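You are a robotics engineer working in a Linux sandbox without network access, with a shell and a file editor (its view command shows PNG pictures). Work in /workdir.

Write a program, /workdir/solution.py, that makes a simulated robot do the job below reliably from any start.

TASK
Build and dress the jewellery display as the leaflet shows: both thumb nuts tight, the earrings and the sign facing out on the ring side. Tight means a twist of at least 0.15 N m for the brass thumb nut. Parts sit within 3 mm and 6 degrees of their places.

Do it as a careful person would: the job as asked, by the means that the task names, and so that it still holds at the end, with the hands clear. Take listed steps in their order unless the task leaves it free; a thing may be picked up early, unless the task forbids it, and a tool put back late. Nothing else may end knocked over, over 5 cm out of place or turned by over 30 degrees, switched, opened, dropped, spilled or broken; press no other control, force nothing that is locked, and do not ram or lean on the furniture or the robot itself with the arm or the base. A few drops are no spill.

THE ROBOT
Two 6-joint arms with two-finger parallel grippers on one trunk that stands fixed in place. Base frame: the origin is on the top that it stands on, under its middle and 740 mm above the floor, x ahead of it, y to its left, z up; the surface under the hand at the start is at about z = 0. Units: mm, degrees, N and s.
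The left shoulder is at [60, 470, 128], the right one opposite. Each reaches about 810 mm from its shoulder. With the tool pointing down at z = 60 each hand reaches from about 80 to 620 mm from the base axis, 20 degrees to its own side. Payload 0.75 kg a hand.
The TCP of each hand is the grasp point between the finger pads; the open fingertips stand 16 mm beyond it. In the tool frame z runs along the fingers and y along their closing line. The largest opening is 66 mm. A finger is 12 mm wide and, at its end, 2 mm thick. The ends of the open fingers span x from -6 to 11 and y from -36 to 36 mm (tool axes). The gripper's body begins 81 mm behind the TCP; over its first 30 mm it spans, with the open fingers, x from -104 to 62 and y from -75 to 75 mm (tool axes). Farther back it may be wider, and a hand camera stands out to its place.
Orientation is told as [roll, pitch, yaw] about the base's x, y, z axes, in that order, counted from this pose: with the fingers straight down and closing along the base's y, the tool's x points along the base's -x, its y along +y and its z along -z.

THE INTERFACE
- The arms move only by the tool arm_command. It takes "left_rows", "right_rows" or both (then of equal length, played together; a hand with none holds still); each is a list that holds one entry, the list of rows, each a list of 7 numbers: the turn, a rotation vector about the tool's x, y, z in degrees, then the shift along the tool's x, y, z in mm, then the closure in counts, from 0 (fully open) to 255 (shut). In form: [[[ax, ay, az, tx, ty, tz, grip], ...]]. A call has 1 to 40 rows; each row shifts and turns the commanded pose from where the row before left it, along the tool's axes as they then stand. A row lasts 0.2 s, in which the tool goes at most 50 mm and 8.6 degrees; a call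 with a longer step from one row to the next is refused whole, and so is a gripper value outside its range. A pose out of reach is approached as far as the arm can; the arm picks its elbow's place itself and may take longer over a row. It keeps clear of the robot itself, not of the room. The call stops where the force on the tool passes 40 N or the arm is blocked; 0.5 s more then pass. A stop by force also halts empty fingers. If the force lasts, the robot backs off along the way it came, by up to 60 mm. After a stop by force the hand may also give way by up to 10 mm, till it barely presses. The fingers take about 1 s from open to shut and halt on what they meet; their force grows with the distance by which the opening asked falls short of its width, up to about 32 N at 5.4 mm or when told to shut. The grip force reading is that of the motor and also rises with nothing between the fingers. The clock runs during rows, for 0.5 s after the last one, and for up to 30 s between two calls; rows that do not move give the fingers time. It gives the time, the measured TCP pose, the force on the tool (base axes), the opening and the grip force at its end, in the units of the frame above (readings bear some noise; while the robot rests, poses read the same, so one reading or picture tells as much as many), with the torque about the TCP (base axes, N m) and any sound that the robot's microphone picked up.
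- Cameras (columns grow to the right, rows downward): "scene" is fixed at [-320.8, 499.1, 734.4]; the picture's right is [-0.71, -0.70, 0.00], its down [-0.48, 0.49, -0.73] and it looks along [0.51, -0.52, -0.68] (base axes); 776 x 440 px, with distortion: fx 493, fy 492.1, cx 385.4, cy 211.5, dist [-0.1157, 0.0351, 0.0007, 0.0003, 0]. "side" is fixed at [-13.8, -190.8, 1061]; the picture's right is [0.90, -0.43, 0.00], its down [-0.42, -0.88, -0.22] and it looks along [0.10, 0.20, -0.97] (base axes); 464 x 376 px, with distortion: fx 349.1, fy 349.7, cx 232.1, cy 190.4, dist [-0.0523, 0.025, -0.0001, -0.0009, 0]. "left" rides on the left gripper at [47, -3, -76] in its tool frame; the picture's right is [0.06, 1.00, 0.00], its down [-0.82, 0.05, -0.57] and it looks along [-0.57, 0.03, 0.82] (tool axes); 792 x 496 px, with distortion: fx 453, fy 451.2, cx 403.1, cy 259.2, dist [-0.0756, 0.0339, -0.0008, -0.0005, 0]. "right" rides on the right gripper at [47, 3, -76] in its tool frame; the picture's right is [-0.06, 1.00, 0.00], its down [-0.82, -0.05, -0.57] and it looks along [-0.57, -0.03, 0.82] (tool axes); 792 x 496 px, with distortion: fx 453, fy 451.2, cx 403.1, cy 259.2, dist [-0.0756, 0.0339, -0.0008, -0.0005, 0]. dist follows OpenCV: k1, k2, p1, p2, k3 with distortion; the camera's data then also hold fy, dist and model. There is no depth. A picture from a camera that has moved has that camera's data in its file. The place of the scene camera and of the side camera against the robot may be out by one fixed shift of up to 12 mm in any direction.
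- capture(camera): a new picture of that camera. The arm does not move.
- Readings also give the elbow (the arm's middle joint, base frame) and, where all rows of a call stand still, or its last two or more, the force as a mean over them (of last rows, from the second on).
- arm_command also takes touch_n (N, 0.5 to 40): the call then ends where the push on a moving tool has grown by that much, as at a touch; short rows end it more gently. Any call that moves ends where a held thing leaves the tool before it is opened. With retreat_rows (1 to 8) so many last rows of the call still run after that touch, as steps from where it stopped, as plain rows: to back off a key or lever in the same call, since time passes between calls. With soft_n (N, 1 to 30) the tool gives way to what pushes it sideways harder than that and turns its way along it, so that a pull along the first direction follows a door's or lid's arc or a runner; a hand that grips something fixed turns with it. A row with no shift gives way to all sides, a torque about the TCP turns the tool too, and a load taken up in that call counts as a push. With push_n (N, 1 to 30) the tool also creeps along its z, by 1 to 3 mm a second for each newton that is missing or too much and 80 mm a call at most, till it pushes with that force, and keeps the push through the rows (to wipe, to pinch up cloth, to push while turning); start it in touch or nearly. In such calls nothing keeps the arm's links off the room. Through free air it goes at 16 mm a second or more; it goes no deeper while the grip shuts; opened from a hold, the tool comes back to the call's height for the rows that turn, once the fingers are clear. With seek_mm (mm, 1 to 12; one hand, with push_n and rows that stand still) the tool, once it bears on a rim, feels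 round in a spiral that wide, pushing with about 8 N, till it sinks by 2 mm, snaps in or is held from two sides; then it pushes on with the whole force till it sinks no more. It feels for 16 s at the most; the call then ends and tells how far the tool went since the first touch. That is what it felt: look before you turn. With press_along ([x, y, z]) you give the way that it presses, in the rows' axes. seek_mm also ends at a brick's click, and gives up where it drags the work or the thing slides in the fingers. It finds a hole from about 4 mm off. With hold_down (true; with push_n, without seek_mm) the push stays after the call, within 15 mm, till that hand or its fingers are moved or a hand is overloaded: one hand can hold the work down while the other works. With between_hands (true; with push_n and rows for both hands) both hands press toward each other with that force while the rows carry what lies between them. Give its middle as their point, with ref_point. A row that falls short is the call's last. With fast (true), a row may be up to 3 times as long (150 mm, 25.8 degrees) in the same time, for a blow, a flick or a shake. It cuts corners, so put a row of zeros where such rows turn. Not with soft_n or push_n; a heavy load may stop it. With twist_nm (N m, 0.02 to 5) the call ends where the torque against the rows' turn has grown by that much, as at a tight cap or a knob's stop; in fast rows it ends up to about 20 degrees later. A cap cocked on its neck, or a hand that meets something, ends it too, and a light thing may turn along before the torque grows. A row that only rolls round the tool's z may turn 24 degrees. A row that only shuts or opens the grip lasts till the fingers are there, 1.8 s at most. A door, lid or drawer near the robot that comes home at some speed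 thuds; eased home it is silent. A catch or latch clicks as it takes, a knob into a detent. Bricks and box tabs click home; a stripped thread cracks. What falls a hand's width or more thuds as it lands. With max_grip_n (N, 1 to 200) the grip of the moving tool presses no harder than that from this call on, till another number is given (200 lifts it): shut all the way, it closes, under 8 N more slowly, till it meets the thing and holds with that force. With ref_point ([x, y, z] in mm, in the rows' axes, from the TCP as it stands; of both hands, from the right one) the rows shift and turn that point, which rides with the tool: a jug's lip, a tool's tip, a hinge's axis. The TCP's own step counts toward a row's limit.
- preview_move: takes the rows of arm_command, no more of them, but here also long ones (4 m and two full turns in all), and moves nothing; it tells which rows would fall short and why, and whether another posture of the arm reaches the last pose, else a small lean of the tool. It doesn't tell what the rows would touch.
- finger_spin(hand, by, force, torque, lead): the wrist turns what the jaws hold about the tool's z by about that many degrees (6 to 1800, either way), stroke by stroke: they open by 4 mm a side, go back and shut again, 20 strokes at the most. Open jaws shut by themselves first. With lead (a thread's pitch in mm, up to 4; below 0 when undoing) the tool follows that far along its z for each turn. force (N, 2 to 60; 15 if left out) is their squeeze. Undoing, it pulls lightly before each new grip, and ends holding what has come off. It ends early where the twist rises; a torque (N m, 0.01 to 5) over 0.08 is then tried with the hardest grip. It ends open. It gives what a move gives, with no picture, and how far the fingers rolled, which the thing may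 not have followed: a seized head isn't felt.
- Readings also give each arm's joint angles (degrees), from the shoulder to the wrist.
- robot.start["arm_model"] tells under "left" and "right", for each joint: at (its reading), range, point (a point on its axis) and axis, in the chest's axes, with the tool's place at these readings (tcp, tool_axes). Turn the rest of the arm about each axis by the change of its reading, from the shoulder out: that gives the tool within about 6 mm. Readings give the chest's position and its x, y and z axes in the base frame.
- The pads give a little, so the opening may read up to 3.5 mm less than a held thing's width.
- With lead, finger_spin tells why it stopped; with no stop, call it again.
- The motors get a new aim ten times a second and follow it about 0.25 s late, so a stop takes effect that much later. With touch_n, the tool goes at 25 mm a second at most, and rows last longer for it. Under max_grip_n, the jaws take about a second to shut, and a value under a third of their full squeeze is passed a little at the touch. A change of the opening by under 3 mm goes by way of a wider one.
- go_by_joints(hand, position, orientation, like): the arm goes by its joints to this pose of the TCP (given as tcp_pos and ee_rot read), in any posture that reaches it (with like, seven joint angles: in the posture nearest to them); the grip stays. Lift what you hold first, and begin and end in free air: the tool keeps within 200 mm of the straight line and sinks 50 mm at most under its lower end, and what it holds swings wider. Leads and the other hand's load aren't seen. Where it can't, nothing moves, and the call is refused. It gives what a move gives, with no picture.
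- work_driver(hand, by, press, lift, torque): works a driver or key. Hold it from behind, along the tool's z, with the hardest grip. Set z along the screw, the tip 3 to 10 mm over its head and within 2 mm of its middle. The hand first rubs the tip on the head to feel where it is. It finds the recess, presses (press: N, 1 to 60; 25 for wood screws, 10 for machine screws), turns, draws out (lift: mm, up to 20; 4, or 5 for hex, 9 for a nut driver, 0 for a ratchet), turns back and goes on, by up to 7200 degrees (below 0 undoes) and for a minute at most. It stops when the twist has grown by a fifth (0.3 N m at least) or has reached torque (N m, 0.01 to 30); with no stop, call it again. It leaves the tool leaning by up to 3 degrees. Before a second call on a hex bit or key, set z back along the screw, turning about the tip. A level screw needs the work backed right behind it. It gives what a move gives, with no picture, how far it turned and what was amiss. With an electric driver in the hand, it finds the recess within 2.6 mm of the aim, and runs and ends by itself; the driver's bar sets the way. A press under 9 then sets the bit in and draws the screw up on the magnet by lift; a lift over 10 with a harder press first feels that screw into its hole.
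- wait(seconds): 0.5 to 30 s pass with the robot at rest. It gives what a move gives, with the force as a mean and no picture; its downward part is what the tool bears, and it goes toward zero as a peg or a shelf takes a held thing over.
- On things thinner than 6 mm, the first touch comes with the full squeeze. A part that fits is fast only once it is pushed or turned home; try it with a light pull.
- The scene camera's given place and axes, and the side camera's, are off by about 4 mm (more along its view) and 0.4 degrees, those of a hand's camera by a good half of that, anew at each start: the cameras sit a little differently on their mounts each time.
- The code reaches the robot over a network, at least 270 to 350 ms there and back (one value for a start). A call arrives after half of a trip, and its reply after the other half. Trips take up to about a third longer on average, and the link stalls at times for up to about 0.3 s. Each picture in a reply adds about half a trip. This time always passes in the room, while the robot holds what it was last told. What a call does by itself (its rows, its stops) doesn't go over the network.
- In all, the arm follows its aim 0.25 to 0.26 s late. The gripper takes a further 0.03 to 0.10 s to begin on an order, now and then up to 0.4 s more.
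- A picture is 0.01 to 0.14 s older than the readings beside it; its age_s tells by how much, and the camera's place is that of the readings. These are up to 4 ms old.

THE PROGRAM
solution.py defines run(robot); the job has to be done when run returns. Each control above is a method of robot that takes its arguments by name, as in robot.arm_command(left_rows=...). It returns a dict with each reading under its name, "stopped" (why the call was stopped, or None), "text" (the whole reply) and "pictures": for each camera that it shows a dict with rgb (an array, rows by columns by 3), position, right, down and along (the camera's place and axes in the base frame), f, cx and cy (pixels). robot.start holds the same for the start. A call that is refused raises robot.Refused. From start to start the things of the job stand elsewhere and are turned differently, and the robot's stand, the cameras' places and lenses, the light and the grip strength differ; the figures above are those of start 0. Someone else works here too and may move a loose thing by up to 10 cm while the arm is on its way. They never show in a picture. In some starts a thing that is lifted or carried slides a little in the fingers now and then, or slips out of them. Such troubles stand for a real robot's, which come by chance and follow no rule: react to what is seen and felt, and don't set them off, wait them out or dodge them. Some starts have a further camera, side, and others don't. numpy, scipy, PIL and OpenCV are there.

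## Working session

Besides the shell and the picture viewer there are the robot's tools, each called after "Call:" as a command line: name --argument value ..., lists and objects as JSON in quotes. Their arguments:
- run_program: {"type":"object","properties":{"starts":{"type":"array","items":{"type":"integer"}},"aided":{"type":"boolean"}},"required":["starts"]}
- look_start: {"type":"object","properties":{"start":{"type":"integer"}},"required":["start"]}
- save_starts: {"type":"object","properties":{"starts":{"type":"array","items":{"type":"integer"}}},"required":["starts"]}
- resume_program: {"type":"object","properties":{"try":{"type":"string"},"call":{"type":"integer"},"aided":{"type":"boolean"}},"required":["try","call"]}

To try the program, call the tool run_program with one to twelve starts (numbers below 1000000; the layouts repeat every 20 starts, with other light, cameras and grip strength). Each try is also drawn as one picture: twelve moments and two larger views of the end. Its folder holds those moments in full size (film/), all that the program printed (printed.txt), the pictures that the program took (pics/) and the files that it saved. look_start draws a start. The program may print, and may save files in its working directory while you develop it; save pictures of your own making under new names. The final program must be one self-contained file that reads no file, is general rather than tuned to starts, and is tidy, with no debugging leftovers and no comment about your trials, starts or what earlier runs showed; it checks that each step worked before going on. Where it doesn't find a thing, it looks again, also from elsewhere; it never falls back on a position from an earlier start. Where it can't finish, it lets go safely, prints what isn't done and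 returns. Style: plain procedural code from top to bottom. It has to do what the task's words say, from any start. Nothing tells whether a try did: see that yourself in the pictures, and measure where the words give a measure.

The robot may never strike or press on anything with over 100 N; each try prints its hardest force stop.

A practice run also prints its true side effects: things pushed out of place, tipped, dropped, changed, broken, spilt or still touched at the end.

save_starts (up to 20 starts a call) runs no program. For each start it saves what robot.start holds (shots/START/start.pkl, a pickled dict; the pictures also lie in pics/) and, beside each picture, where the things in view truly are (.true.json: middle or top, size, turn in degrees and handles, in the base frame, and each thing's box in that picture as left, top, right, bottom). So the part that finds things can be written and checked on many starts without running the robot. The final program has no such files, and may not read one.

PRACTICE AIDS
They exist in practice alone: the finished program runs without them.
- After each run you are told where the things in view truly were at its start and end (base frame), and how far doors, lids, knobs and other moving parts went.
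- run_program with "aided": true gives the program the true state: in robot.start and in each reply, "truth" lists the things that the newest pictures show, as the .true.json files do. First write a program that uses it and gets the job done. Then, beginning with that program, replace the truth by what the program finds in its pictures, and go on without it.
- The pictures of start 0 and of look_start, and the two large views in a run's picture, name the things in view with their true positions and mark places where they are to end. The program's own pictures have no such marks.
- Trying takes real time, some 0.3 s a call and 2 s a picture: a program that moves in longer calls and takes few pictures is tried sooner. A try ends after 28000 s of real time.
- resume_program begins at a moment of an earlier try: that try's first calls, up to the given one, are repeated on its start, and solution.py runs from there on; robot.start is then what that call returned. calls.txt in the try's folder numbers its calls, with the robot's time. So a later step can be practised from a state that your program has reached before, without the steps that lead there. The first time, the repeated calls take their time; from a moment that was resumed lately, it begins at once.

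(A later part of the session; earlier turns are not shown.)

View /workdir/v/sc0.png

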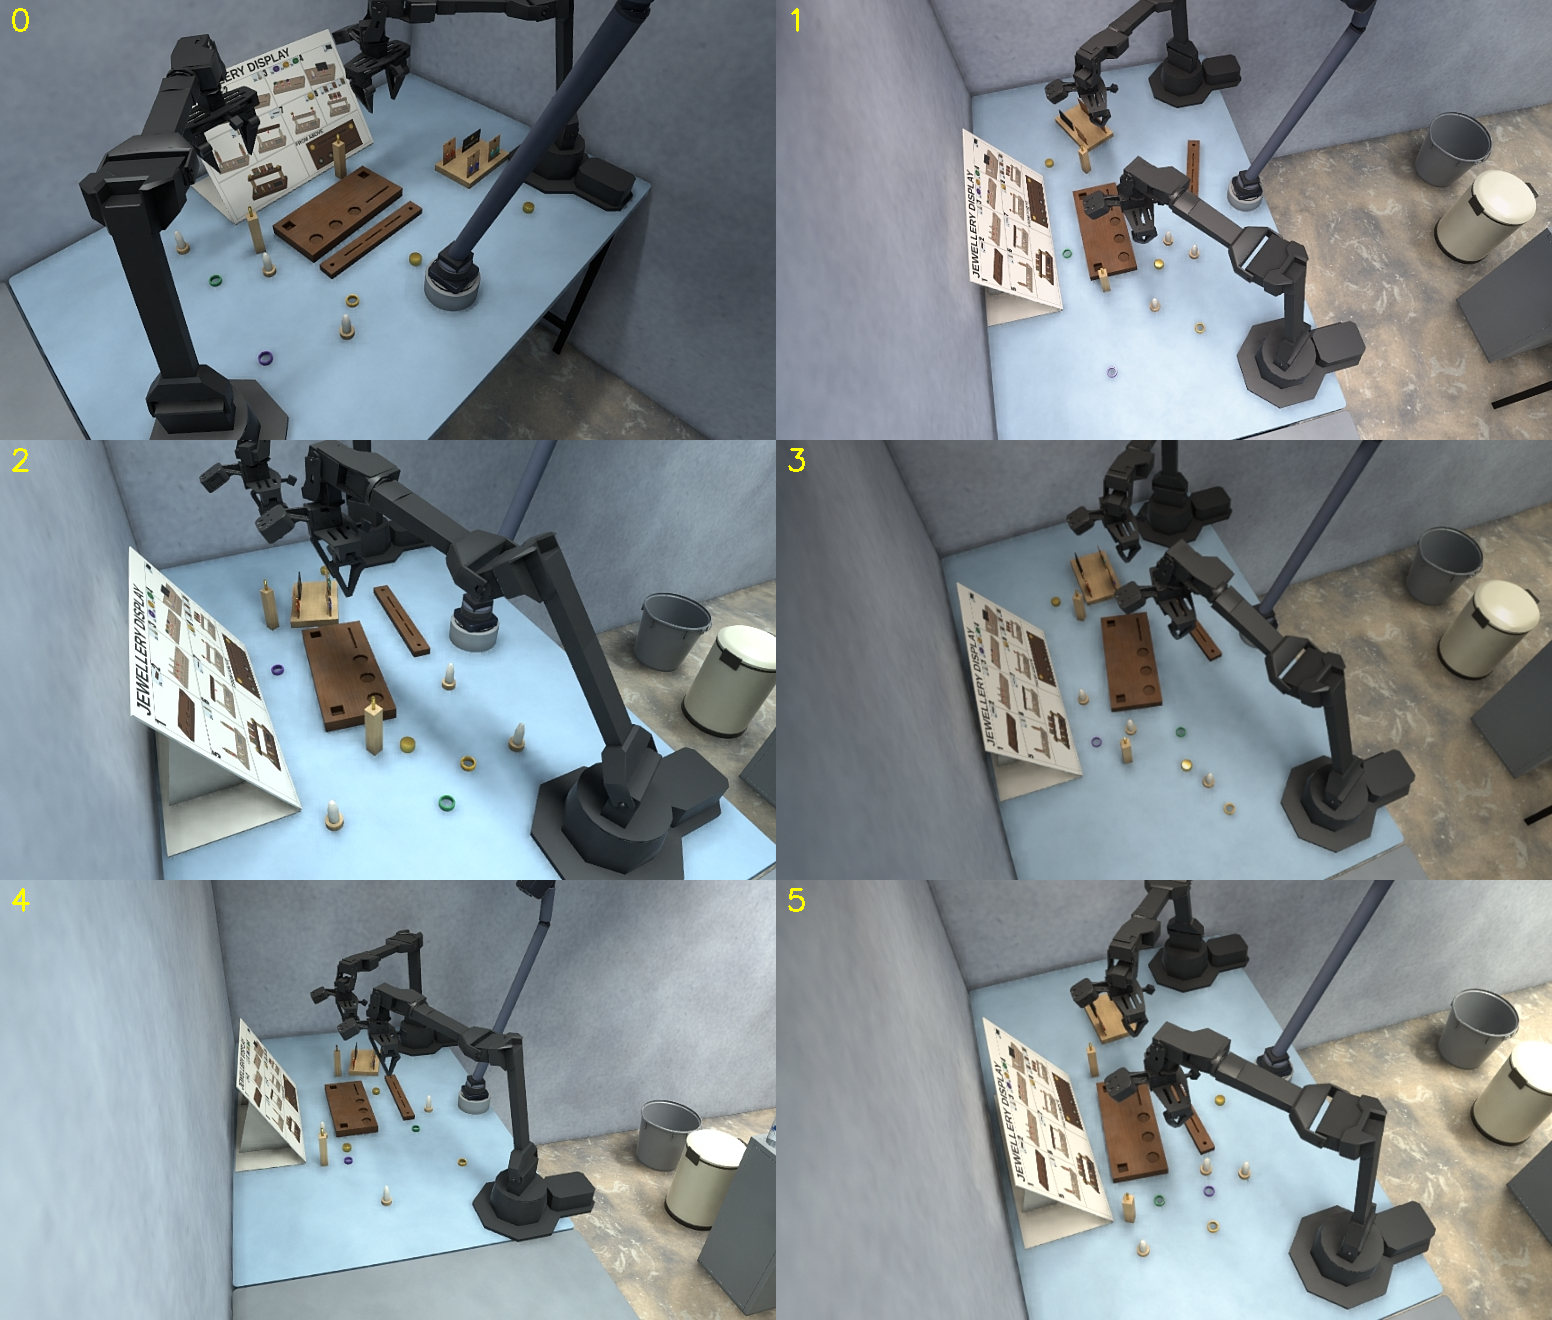

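View /workdir/v/sc1.png

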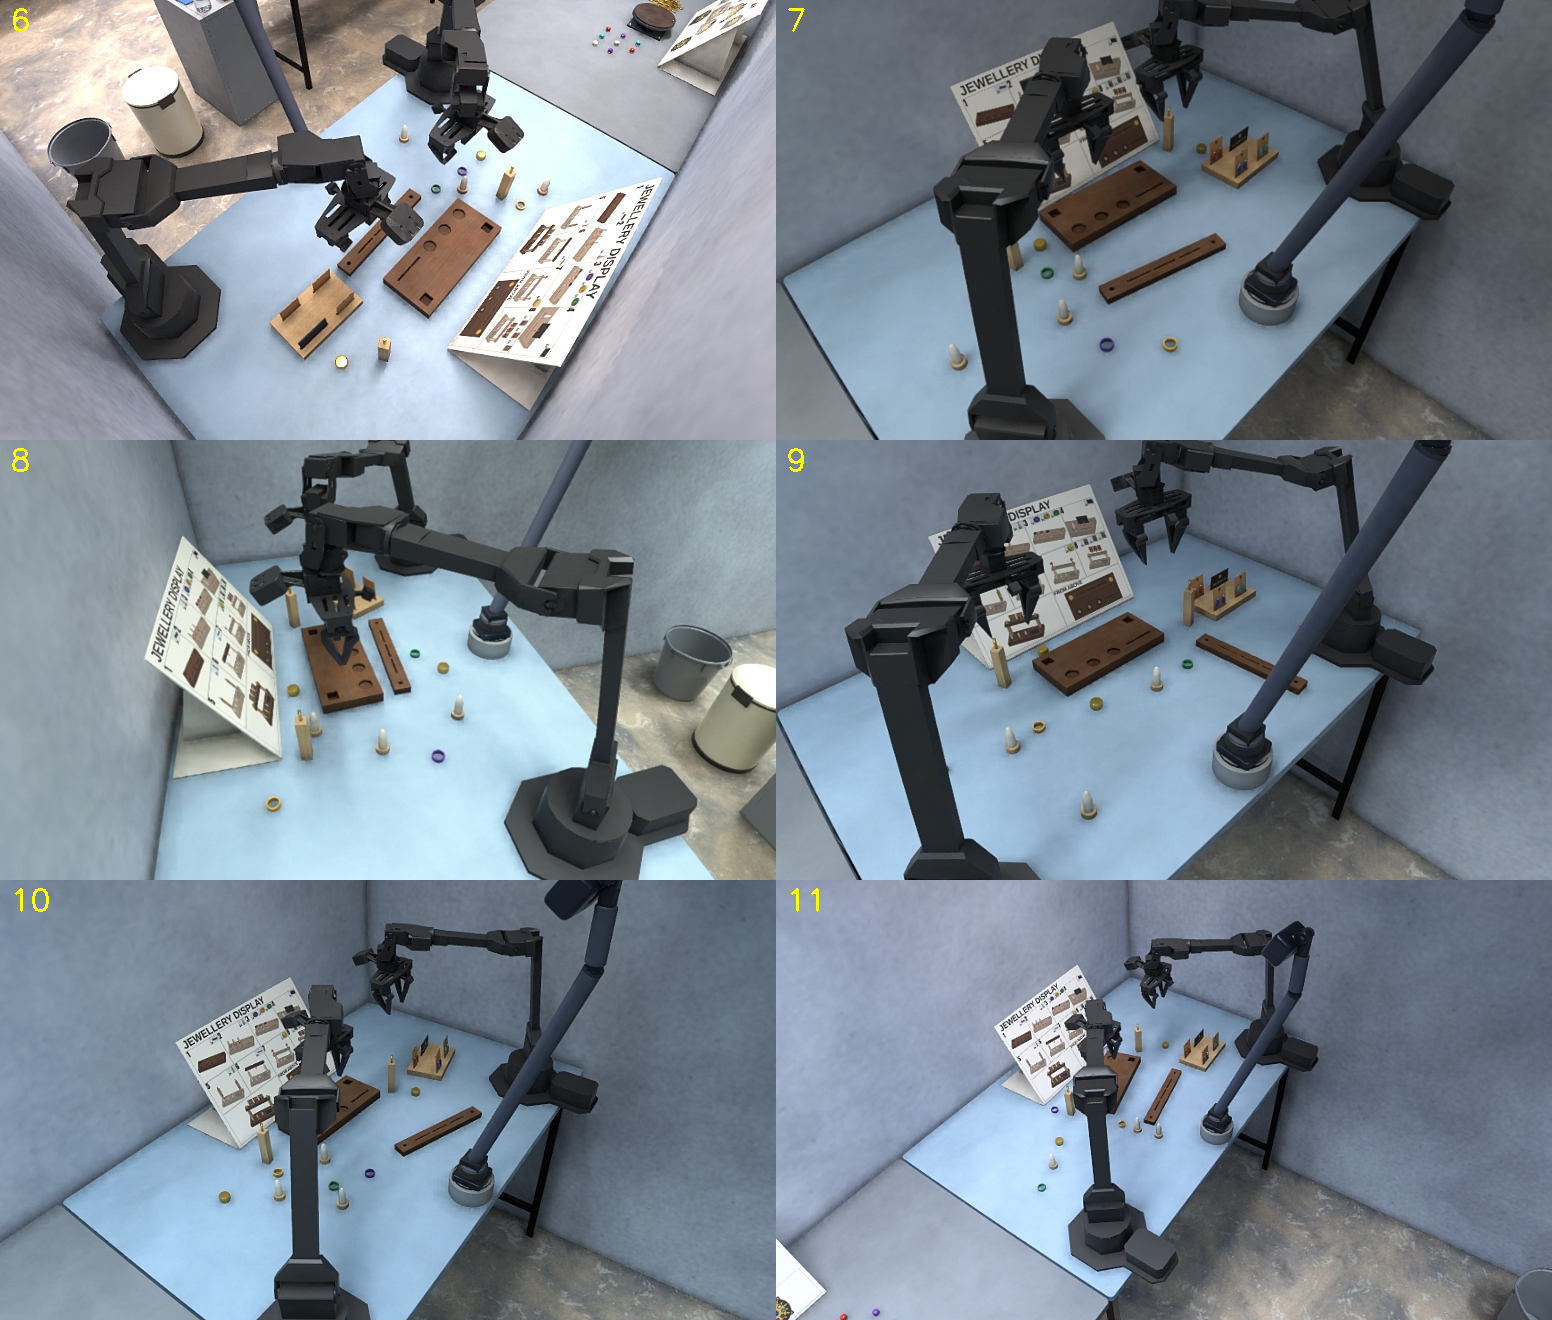

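View /workdir/v/sc2.png

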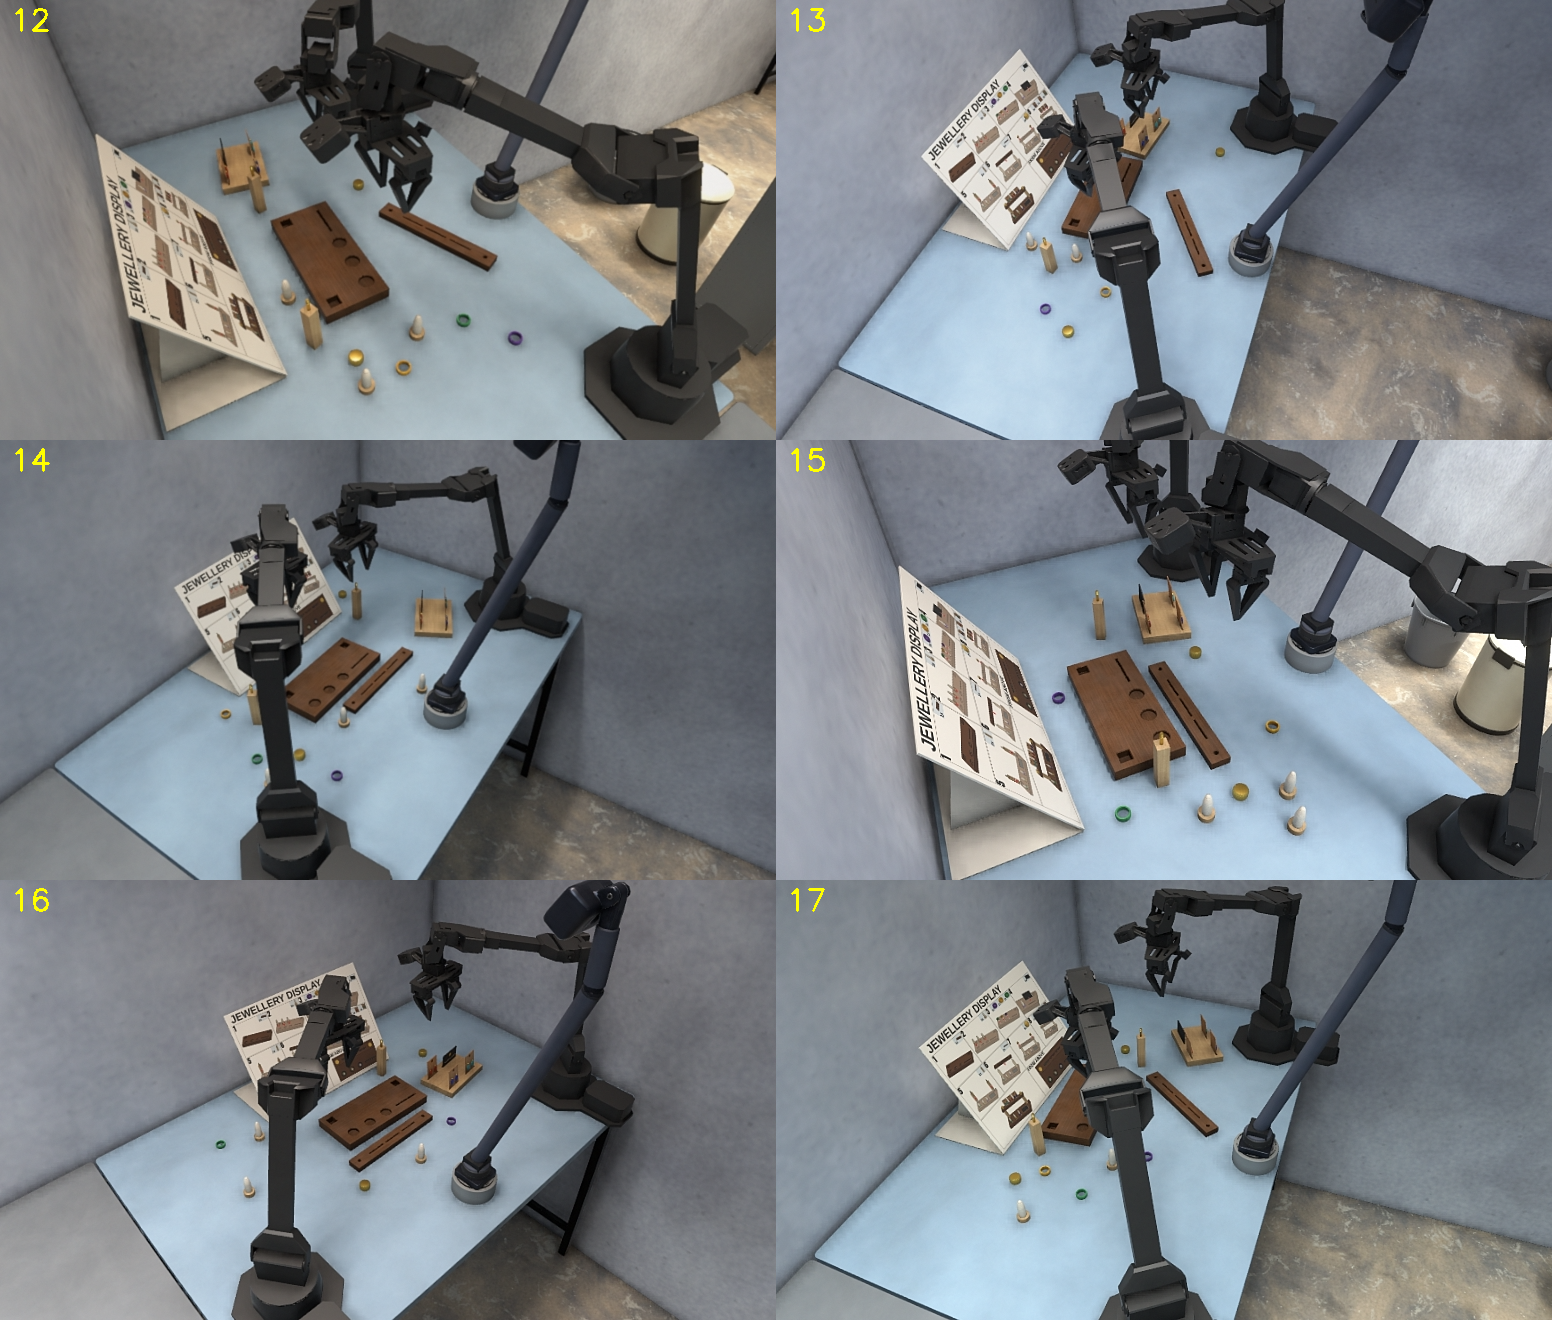

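```bash
cd /workdir; cat > lay.py <<'E'
import json,glob,numpy as np,cv2
def truth(s):
    T={}
    for f in glob.glob(f'shots/{s}/pics/*.true.json'):
        for t in json.load(open(f))['things']:
            T[(t['name'],tuple(t['centre']))]=t
    return [T[k] for k in sorted(T)]
if __name__=='__main__':
    ims=[]
    col={'jade':(0,160,0),'amber':(0,160,255),'ameth':(160,0,160),'cone':(120,120,120),'nut':(0,200,200),'post':(0,0,255),'base':(30,60,120),'shelf':(30,60,120),'turq':(200,200,0),'carn':(0,0,200),'lapis':(255,0,0),'sign':(0,0,0)}
    for s in range(20):
        im=np.full((260,400,3),255,np.uint8); k=0.38
        P=lambda x,y:(int(200-y*k),int(245-x*k))
        for t in truth(s):
            c=[v for n,v in col.items() if n in t['name']][0]
            a=np.radians(t['yaw']);u=np.array([np.cos(a),np.sin(a)]);v=np.array([-u[1],u[0]]);C=np.array(t['centre'][:2])
            pts=[P(*(C+u*i*t['size'][0]/2+v*j*t['size'][1]/2)) for i,j in[(1,1),(1,-1),(-1,-1),(-1,1)]]
            if t['size'][0] in(25,26): cv2.circle(im,P(*C),5,c,-1)
            else: cv2.polylines(im,[np.array(pts)],True,c,2)
            if 'base' in t['name']: cv2.line(im,P(*C),P(*(C-v*60)),c,2)
        for y in(470,0,-470): cv2.circle(im,P(60 if y else 0,y),10,(0,0,0),1)
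        cv2.putText(im,str(s),(5,20),0,.7,(0,0,0),2); cv2.rectangle(im,(0,0),(399,259),(0,0,0))
        ims.append(im)
    cv2.imwrite('v/lay.png',np.vstack([np.hstack(ims[i:i+4]) for i in range(0,20,4)]))
E
python3 lay.py
```

```text
(no output)
```

View /workdir/v/lay.png

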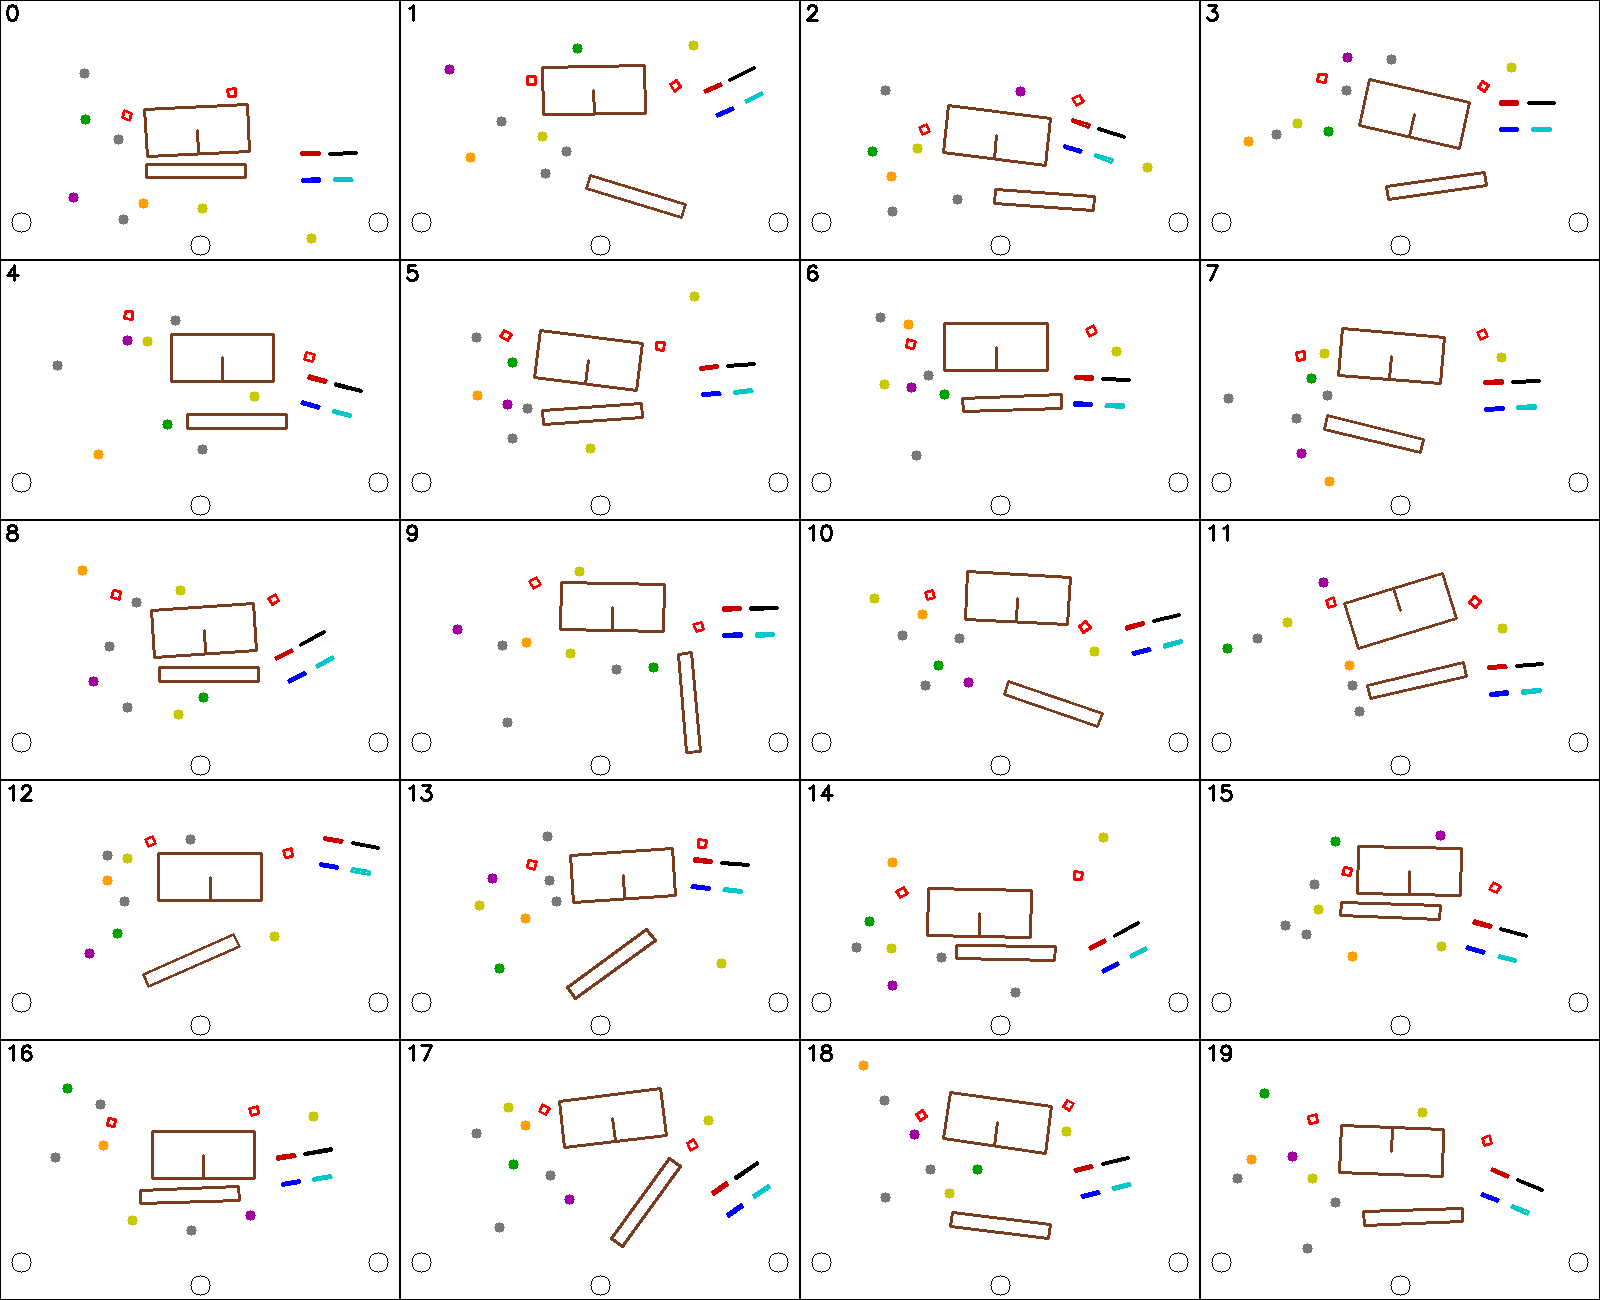

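View /workdir/v/sc3.png

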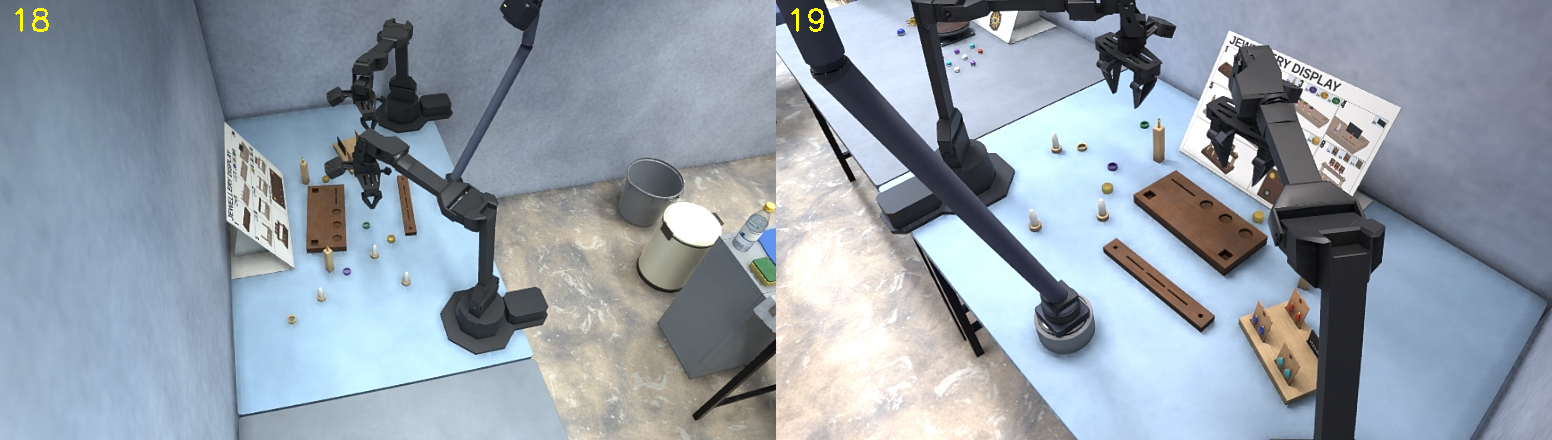

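Call:
look_start --start 11

```text
clock: 0.0
left_tcp_pos: [331.8, 120.5, 216.7]
left_ee_rot: [1.0, 0.8, -0.3]
left_wrist_force: [0.4, 0.1, -0.9]
left_wrist_torque: [-0.05, -0.02, -0.01]
left_width: 66.0
left_gripper_force: 0.1
left_joint angles: [52.1, 17.7, 0.0, 68.4, 0.0, 95.3, 51.7]
left_elbow: [150.3, 351.7, 395.5]
right_tcp_pos: [374.9, -245.1, 217.1]
right_ee_rot: [-0.7, 1.1, 0.3]
right_wrist_force: [-0.2, -0.1, 0.5]
right_wrist_torque: [0.04, 0.0, -0.04]
right_width: 66.1
right_gripper_force: 0.1
right_joint angles: [35.5, 6.2, 0.0, 84.3, 0.1, 90.8, 35.2]
right_elbow: [137.4, -418.1, 420.9]
chest position: [0.1, 0.2, 127.9]
chest axes: [[1.0, -0.0002, 0.0], [0.0002, 1.0, 0.0], [0.0, 0.0, 1.0]]
pictures: runs/002_start11/pics/000_scene.png, runs/002_start11/pics/000_right.png, runs/002_start11/pics/000_left.png, runs/002_start11/pics/000_side.png
```

```bash
cd /workdir; mkdir -p dev; cat > dev/lib0.py <<'E'
import numpy as np, cv2, pickle, time
from scipy.spatial.transform import Rotation as Rot
R0=np.diag([-1.,1,-1])
def rpy(r,p,y): return Rot.from_euler('xyz',[r,p,y],degrees=True).as_matrix()@R0
S={}
LOG=[]
def note(tag,r):
    S['last']=r
    d={k:v for k,v in r.items() if k!='pictures'}
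    d['tag']=tag
    d['cmd']={h:(S[h][0].copy(),S[h][1].copy()) for h in('left','right')}
    d['pictures']={}
    for c,p in r.get('pictures',{}).items():
        q=dict(p); q['rgb']=cv2.imencode('.png',p['rgb'][:,:,::-1])[1]; d['pictures'][c]=q
    LOG.append(d)
    return r
def dump():
    for i in range(0,len(LOG),40): pickle.dump(LOG[i:i+40],open('log%03d.pkl'%(i//40),'wb'))
def init(robot):
    S['robot']=robot
    for h in('left','right'):
        S[h]=[np.array(robot.start[h+'_tcp_pos'],float),rpy(*robot.start[h+'_ee_rot']),0]
    note('start',robot.start)
def rows_to(h,p,R,grip,v=40,w=8):
    p0,Ra,g=S[h]
    rv=Rot.from_matrix(Ra.T@R).as_rotvec(degrees=True)
    n=int(max(1,np.ceil(np.linalg.norm(p-p0)/v),np.ceil(np.linalg.norm(rv)/w)))
    rows=[];Rc=Ra
    for i in range(n):
        rows.append([*map(float,rv/n),*map(float,Rc.T@(p-p0)/n),grip])
        Rc=Rc@Rot.from_rotvec(rv/n,degrees=True).as_matrix()
    return rows
def move(h,p,R=None,grip=None,v=40,w=8,still=1,**kw):
    p=np.array(p,float)
    if R is None:R=S[h][1]
    if grip is None: grip=S[h][2]
    rows=rows_to(h,p,R,grip,v,w)+[[0]*6+[grip]]*still
    S[h]=[p,R,grip]
    for i in range(0,len(rows),40):
        r=note('move '+h,S['robot'].arm_command(**{h+'_rows':[rows[i:i+40]]},**kw))
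    Rm=rpy(*r[h+'_ee_rot'])
    print(h,'t',r['clock'],'cmd',p.round(1),'err',(np.array(r[h+'_tcp_pos'])-p).round(1),Rot.from_matrix(Rm@R.T).as_rotvec(degrees=True).round(1),'F',r[h+'_wrist_force'],'w',r[h+'_width'],'q',r[h+'_joint angles'],r['stopped'],list(r['pictures']))
    return r
def snap(c,tag=''):
    return note('snap '+c+' '+tag,S['robot'].capture(camera=c))
E
cat > dev/e1.py <<'E'
def run(robot):
    init(robot)
    print(robot.start.get('truth'))
    print([a for a in dir(robot) if not a.startswith('_')])
    try:
        r=move('left',S['left'][0],still=3)
        print(r['text'])
        move('right',[250,-330,260],rpy(0,0,0))
        move('left',[260,30,330],rpy(0,-20,0))
        r=snap('left'); print(r['text'])
        move('left',[370,110,300],rpy(0,-20,0)); snap('left')
        move('left',[370,10,300],rpy(0,-20,0)); snap('left')
        move('left',[370,-70,300],rpy(0,-20,0)); snap('left')
        move('left',[340,-70,220],rpy(0,-10,0)); snap('left')
        move('left',[340,20,220],rpy(0,-10,0)); snap('left')
        move('left',[340,110,220],rpy(0,-10,0)); snap('left')
        move('left',[220,10,200],rpy(0,0,0)); snap('left')
        move('left',[220,10,200],rpy(0,0,0),grip=255,still=6); snap('left'); snap('scene')
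        move('left',[220,10,200],rpy(0,0,0),grip=0,still=6)
        move('left',[300,10,200],rpy(0,25,0)); snap('left')
    finally: dump()
E
cat dev/lib0.py dev/e1.py > solution.py
```

```text
(no output)
```

Call:
run_program --starts '[0]' --aided true

```text
start 0: the program ran to its end; ended at 32 s after 24 calls; force stops 0; side effects: none; picture: runs/003_start0/film.png
truly, at the start (base frame, mm): display base middle [301.0, 7.0, 13.0], turned -87.0 degrees; square post middle [340.0, 192.0, 60.0], turned -112.0 degrees; square post middle [401.0, -83.0, 60.0], turned -86.0 degrees; slotted shelf middle [195.0, 10.0, 8.0], turned -90.0 degrees; ring cone middle [67.0, 201.0, 27.0], turned 112.0 degrees; jade ring middle [331.0, 302.0, 5.0], turned 113.0 degrees; ring cone middle [452.0, 305.0, 27.0], turned -19.0 degrees; amber ring middle [110.0, 149.0, 5.0], turned -56.0 degrees; ring cone middle [277.0, 214.0, 27.0], turned -17.0 degrees; amethyst ring middle [126.0, 332.0, 5.0], turned 100.0 degrees; turquoise earring card middle [172.0, -377.0, 41.0], turned -89.0 degrees; carnelian earring card middle [241.0, -291.0, 41.0], turned -89.0 degrees; lapis earring card middle [171.0, -292.0, 41.0], turned -89.0 degrees; small sign middle [241.0, -376.0, 31.0], turned -89.0 degrees; brass thumb nut middle [95.0, -6.0, 8.0], turned 79.0 degrees; brass thumb nut middle [17.0, -293.0, 8.0], turned -147.0 degrees
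truly, at the end (base frame, mm): display base middle [301.0, 7.0, 13.0], turned -87.0 degrees; square post middle [340.0, 192.0, 60.0], turned -112.0 degrees; square post middle [401.0, -83.0, 60.0], turned -86.0 degrees; slotted shelf middle [195.0, 10.0, 8.0], turned -90.0 degrees; ring cone middle [67.0, 201.0, 27.0], turned 112.0 degrees; jade ring middle [331.0, 302.0, 5.0], turned 113.0 degrees; ring cone middle [452.0, 305.0, 27.0], turned -19.0 degrees; amber ring middle [110.0, 149.0, 5.0], turned -56.0 degrees; ring cone middle [277.0, 214.0, 27.0], turned -17.0 degrees; amethyst ring middle [126.0, 332.0, 5.0], turned 100.0 degrees; turquoise earring card middle [172.0, -377.0, 41.0], turned -89.0 degrees; carnelian earring card middle [241.0, -291.0, 41.0], turned -89.0 degrees; lapis earring card middle [171.0, -292.0, 41.0], turned -89.0 degrees; small sign middle [241.0, -376.0, 31.0], turned -89.0 degrees; brass thumb nut middle [95.0, -6.0, 8.0], turned 79.0 degrees; brass thumb nut middle [17.0, -293.0, 8.0], turned -147.0 degrees
 [0.93, -0.86, 0.57]
left_wrist_torque: [0.09, 0.05, 0.03]
left_width: 65.9
left_gripper_force: 0.2
left_joint angles: [42.3, 14.0, 0.0, 73.9, 0.0, 93.4, 41.9]
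left_elbow: [153.9, 383.4, 404.7]
right_tcp_pos: [323.1, -141.6, 216.2]
right_ee_rot: [-0.9, 0.6, 0.3]
right_wrist_force: [0.6, 0.5, 0.7]
right_mean force: [1.11, 1.09, 0.64]
right_wrist_torque: [-0.06, 0.14, 0.01]
right_width: 66.3
right_gripper_force: 0.1
right_joint angles: [51.3, 12.9, 0.0, 75.4, -0.1, 92.8, 51.0]
right_elbow: [136.4, -371.5, 402.9]
left joints allow a turn about the tool's z of: [210.0, -130.0]
chest position: [-0.2, 0.0, 128.1]
chest axes: [[1.0, 0.0, 0.0], [0.0, 1.0, 0.0], [0.0, 0.0, 1.0]]
right t 3.9 cmd [ 250. -330.  260.] err [0.2 2.6 1.3] [ 0.4 -0.2 -0.1] F [5.0, 4.4, 3.0] w 66.3 q [36.7, -22.8, 0.0, 106.4, 0.2, 96.1, 36.8] None []
left t 6.2 cmd [260.  30. 330.] err [-2.7 -0.3 -0.3] [ 0.4 -0.3 -0.6] F [-4.3, 12.6, -8.6] w 65.9 q [73.8, 31.8, 0.0, 24.7, -21.7, 116.0, 62.2] None []
taken
left t 8.6 cmd [370. 110. 300.] err [ 2.1 -4.3 -7.7] [0.6 0.2 0.2] F [8.2, -11.8, 6.6] w 65.9 q [56.3, 19.0, 0.0, 54.0, -16.7, 96.0, 53.0] None []
left t 10.6 cmd [370.  10. 300.] err [-0.5 37.3 -0.7] [0.1 0.  0.2] F [-4.7, 7.5, -4.1] w 65.9 q [60.3, 39.6, 0.0, 16.9, -18.7, 112.3, 51.6] None []
left t 12.2 cmd [370. -70. 300.] err [  0.  116.6  -0.5] [-0.1 -0.1  0.4] F [-3.5, 5.6, -2.2] w 65.9 q [60.3, 40.6, 0.0, 14.9, -18.9, 113.1, 51.4] None []
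left t 14.5 cmd [340. -70. 220.] err [ -1.1 114.4  -8. ] [ 0.7  0.1 -0.3] F [9.0, -13.7, 4.7] w 65.9 q [60.2, 28.7, 0.0, 52.5, -8.9, 94.3, 58.9] None []
left t 16.8 cmd [340.  20. 220.] err [ -2.1 112.3  -4.1] [0.2 0.1 0.2] F [5.5, -9.4, 3.8] w 65.9 q [54.3, 11.3, 0.0, 78.3, -8.2, 84.9, 54.8] None []
left t 19.0 cmd [340. 110. 220.] err [ -2.6 112.9  -4.6] [-0.2  0.1  0.3] F [5.1, -6.5, 2.7] w 65.9 q [45.4, -2.4, 0.0, 95.9, -7.0, 79.5, 46.5] None []
left t 21.5 cmd [220.  10. 200.] err [ -5.4 118.3  -1.5] [-0.  -0.4 -0.2] F [-3.5, 7.1, -2.4] w 65.9 q [65.8, 3.1, 0.0, 91.8, -0.4, 84.9, 65.7] None []
left t 25.2 cmd [220.  10. 200.] err [ -4.9 117.6  -1.2] [ 0.1 -0.4 -0.1] F [-2.6, 4.8, -2.6] w 0.0 q [65.8, 3.3, 0.0, 91.5, -0.3, 85.1, 65.7] None []
left t 29.4 cmd [220.  10. 200.] err [ -4.8 117.5  -0.8] [ 0.1 -0.3 -0.1] F [-3.0, 6.5, -2.9] w 65.8 q [65.8, 3.4, 0.0, 91.4, -0.3, 85.2, 65.6] None []
left t 31.3 cmd [300.  10. 200.] err [ -3.9 117.4  -1.3] [ 0.1 -0.4  0.1] F [-8.3, 7.9, -4.1] w 65.8 q [47.0, 22.2, 0.0, 68.4, 18.5, 106.0, 49.6] None []
```

```bash
cd /workdir; ls -R runs/003_start0; head -c 1500 runs/003_start0/printed.txt; echo; cat runs/003_start0/calls.txt | head -8
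```

```text
runs/003_start0:
calls.txt
film
film.png
log000.pkl
pics
printed.txt
solution.py

runs/003_start0/film:
00_0s.png
01_6s.png
02_6s.png
03_12s.png
04_19s.png
05_19s.png
06_25s.png
07_25s.png
08_26s.png
09_31s.png
10_31s.png
11_32s.png

runs/003_start0/pics:
000_left.json
000_left.png
000_right.json
000_right.png
000_scene.json
000_scene.png
000_side.json
000_side.png
005_left.json
005_left.png
007_left.json
007_left.png
009_left.json
009_left.png
012_left.json
012_left.png
014_left.json
014_left.png
016_left.json
016_left.png
019_left.json
019_left.png
021_left.json
021_left.png
024_left.json
024_left.png
025_scene.json
025_scene.png
029_left.json
029_left.png
[{'name': 'display base', 'centre': [301.0, 7.0, 13.0], 'size': [270.0, 124.0, 26.0], 'yaw': -87.0, 'tilt': 0, 'foot_top_z': [0.0, 26.0]}, {'name': 'square post', 'centre': [340.0, 192.0, 60.0], 'size': [20.0, 20.0, 119.0], 'yaw': -112.0, 'tilt': 0, 'foot_top_z': [0.0, 119.0]}, {'name': 'square post', 'centre': [401.0, -83.0, 60.0], 'size': [20.0, 20.0, 119.0], 'yaw': -86.0, 'tilt': 0, 'foot_top_z': [0.0, 119.0]}, {'name': 'slotted shelf', 'centre': [195.0, 10.0, 8.0], 'size': [260.0, 36.0, 16.0], 'yaw': -90.0, 'tilt': 0, 'foot_top_z': [0.0, 16.0]}, {'name': 'ring cone', 'centre': [67.0, 201.0, 27.0], 'size': [26.0, 26.0, 54.0], 'yaw': 112.0, 'tilt': 0, 'foot_top_z': [0.0, 55.0]}, {'name': 'jade ring', 'centre': [331.0, 302.0, 5.0], 'size': [25.0, 25.0, 9.0], 'yaw': 113.0, 'tilt': 0, 'foot_top_z': [0.0, 9.0]}, {'name': 'ring cone', 'centre': [452.0, 305.0, 27.0], 'size': [26.0, 26.0, 54.0], 'yaw': -19.0, 'tilt': 0, 'foot_top_z': [0.0, 55.0]}, {'name': 'amber ring', 'centre': [110.0, 149.0, 5.0], 'size': [25.0, 25.0, 9.0], 'yaw': -56.0, 'tilt': 0, 'foot_top_z': [0.0, 9.0]}, {'name': 'ring cone', 'centre':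 [277.0, 214.0, 27.0], 'size': [26.0, 26.0, 54.0], 'yaw': -17.0, 'tilt': 0, 'foot_top_z': [0.0, 55.0]}, {'name': 'amethyst ring', 'centre': [126.0, 332.0, 5.0], 'size': [25.0, 25.0, 9.0], 'yaw': 100.0, 'tilt': 0, 'foot_top_z': [0.0, 9.0]}, {'name': 'turquoise earring card', 'centre': [172.0, -377.0, 41.0], 'size': [46.0, 6.0, 66.0], 'yaw': -89.0, 'tilt': 6, 'foot_top_z': [8.0,
1 1.6 s arm_command
2 3.9 s arm_command
3 6.2 s arm_command
4 6.6 s capture
5 8.6 s arm_command
6 9.1 s capture
7 10.6 s arm_command
8 11.0 s capture
```

```bash
cd /workdir; cat > mont.py <<'E'
import sys,cv2,numpy as np
# usage: mont.py out cols scale rot files...
out,cols,sc,rot=sys.argv[1],int(sys.argv[2]),float(sys.argv[3]),int(sys.argv[4])
ims=[]
for f in sys.argv[5:]:
    im=cv2.imread(f)
    if rot: im=im[::-1,::-1].copy()
    im=cv2.resize(im,(int(792*sc),int(496*sc)),interpolation=cv2.INTER_AREA if sc<1 else cv2.INTER_CUBIC)
    cv2.putText(im,f.split('/')[-1],(5,15),0,.5,(0,255,255),1); ims.append(im)
while len(ims)%cols: ims.append(ims[0]*0)
cv2.imwrite(out,np.vstack([np.hstack(ims[i:i+cols]) for i in range(0,len(ims),cols)]))
E
p=runs/003_start0/pics; python3 mont.py v/a.png 2 1 1 $p/005_left.png $p/007_left.png $p/009_left.png $p/014_left.png $p/024_left.png $p/029_left.png
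```

```text
(no output)
```

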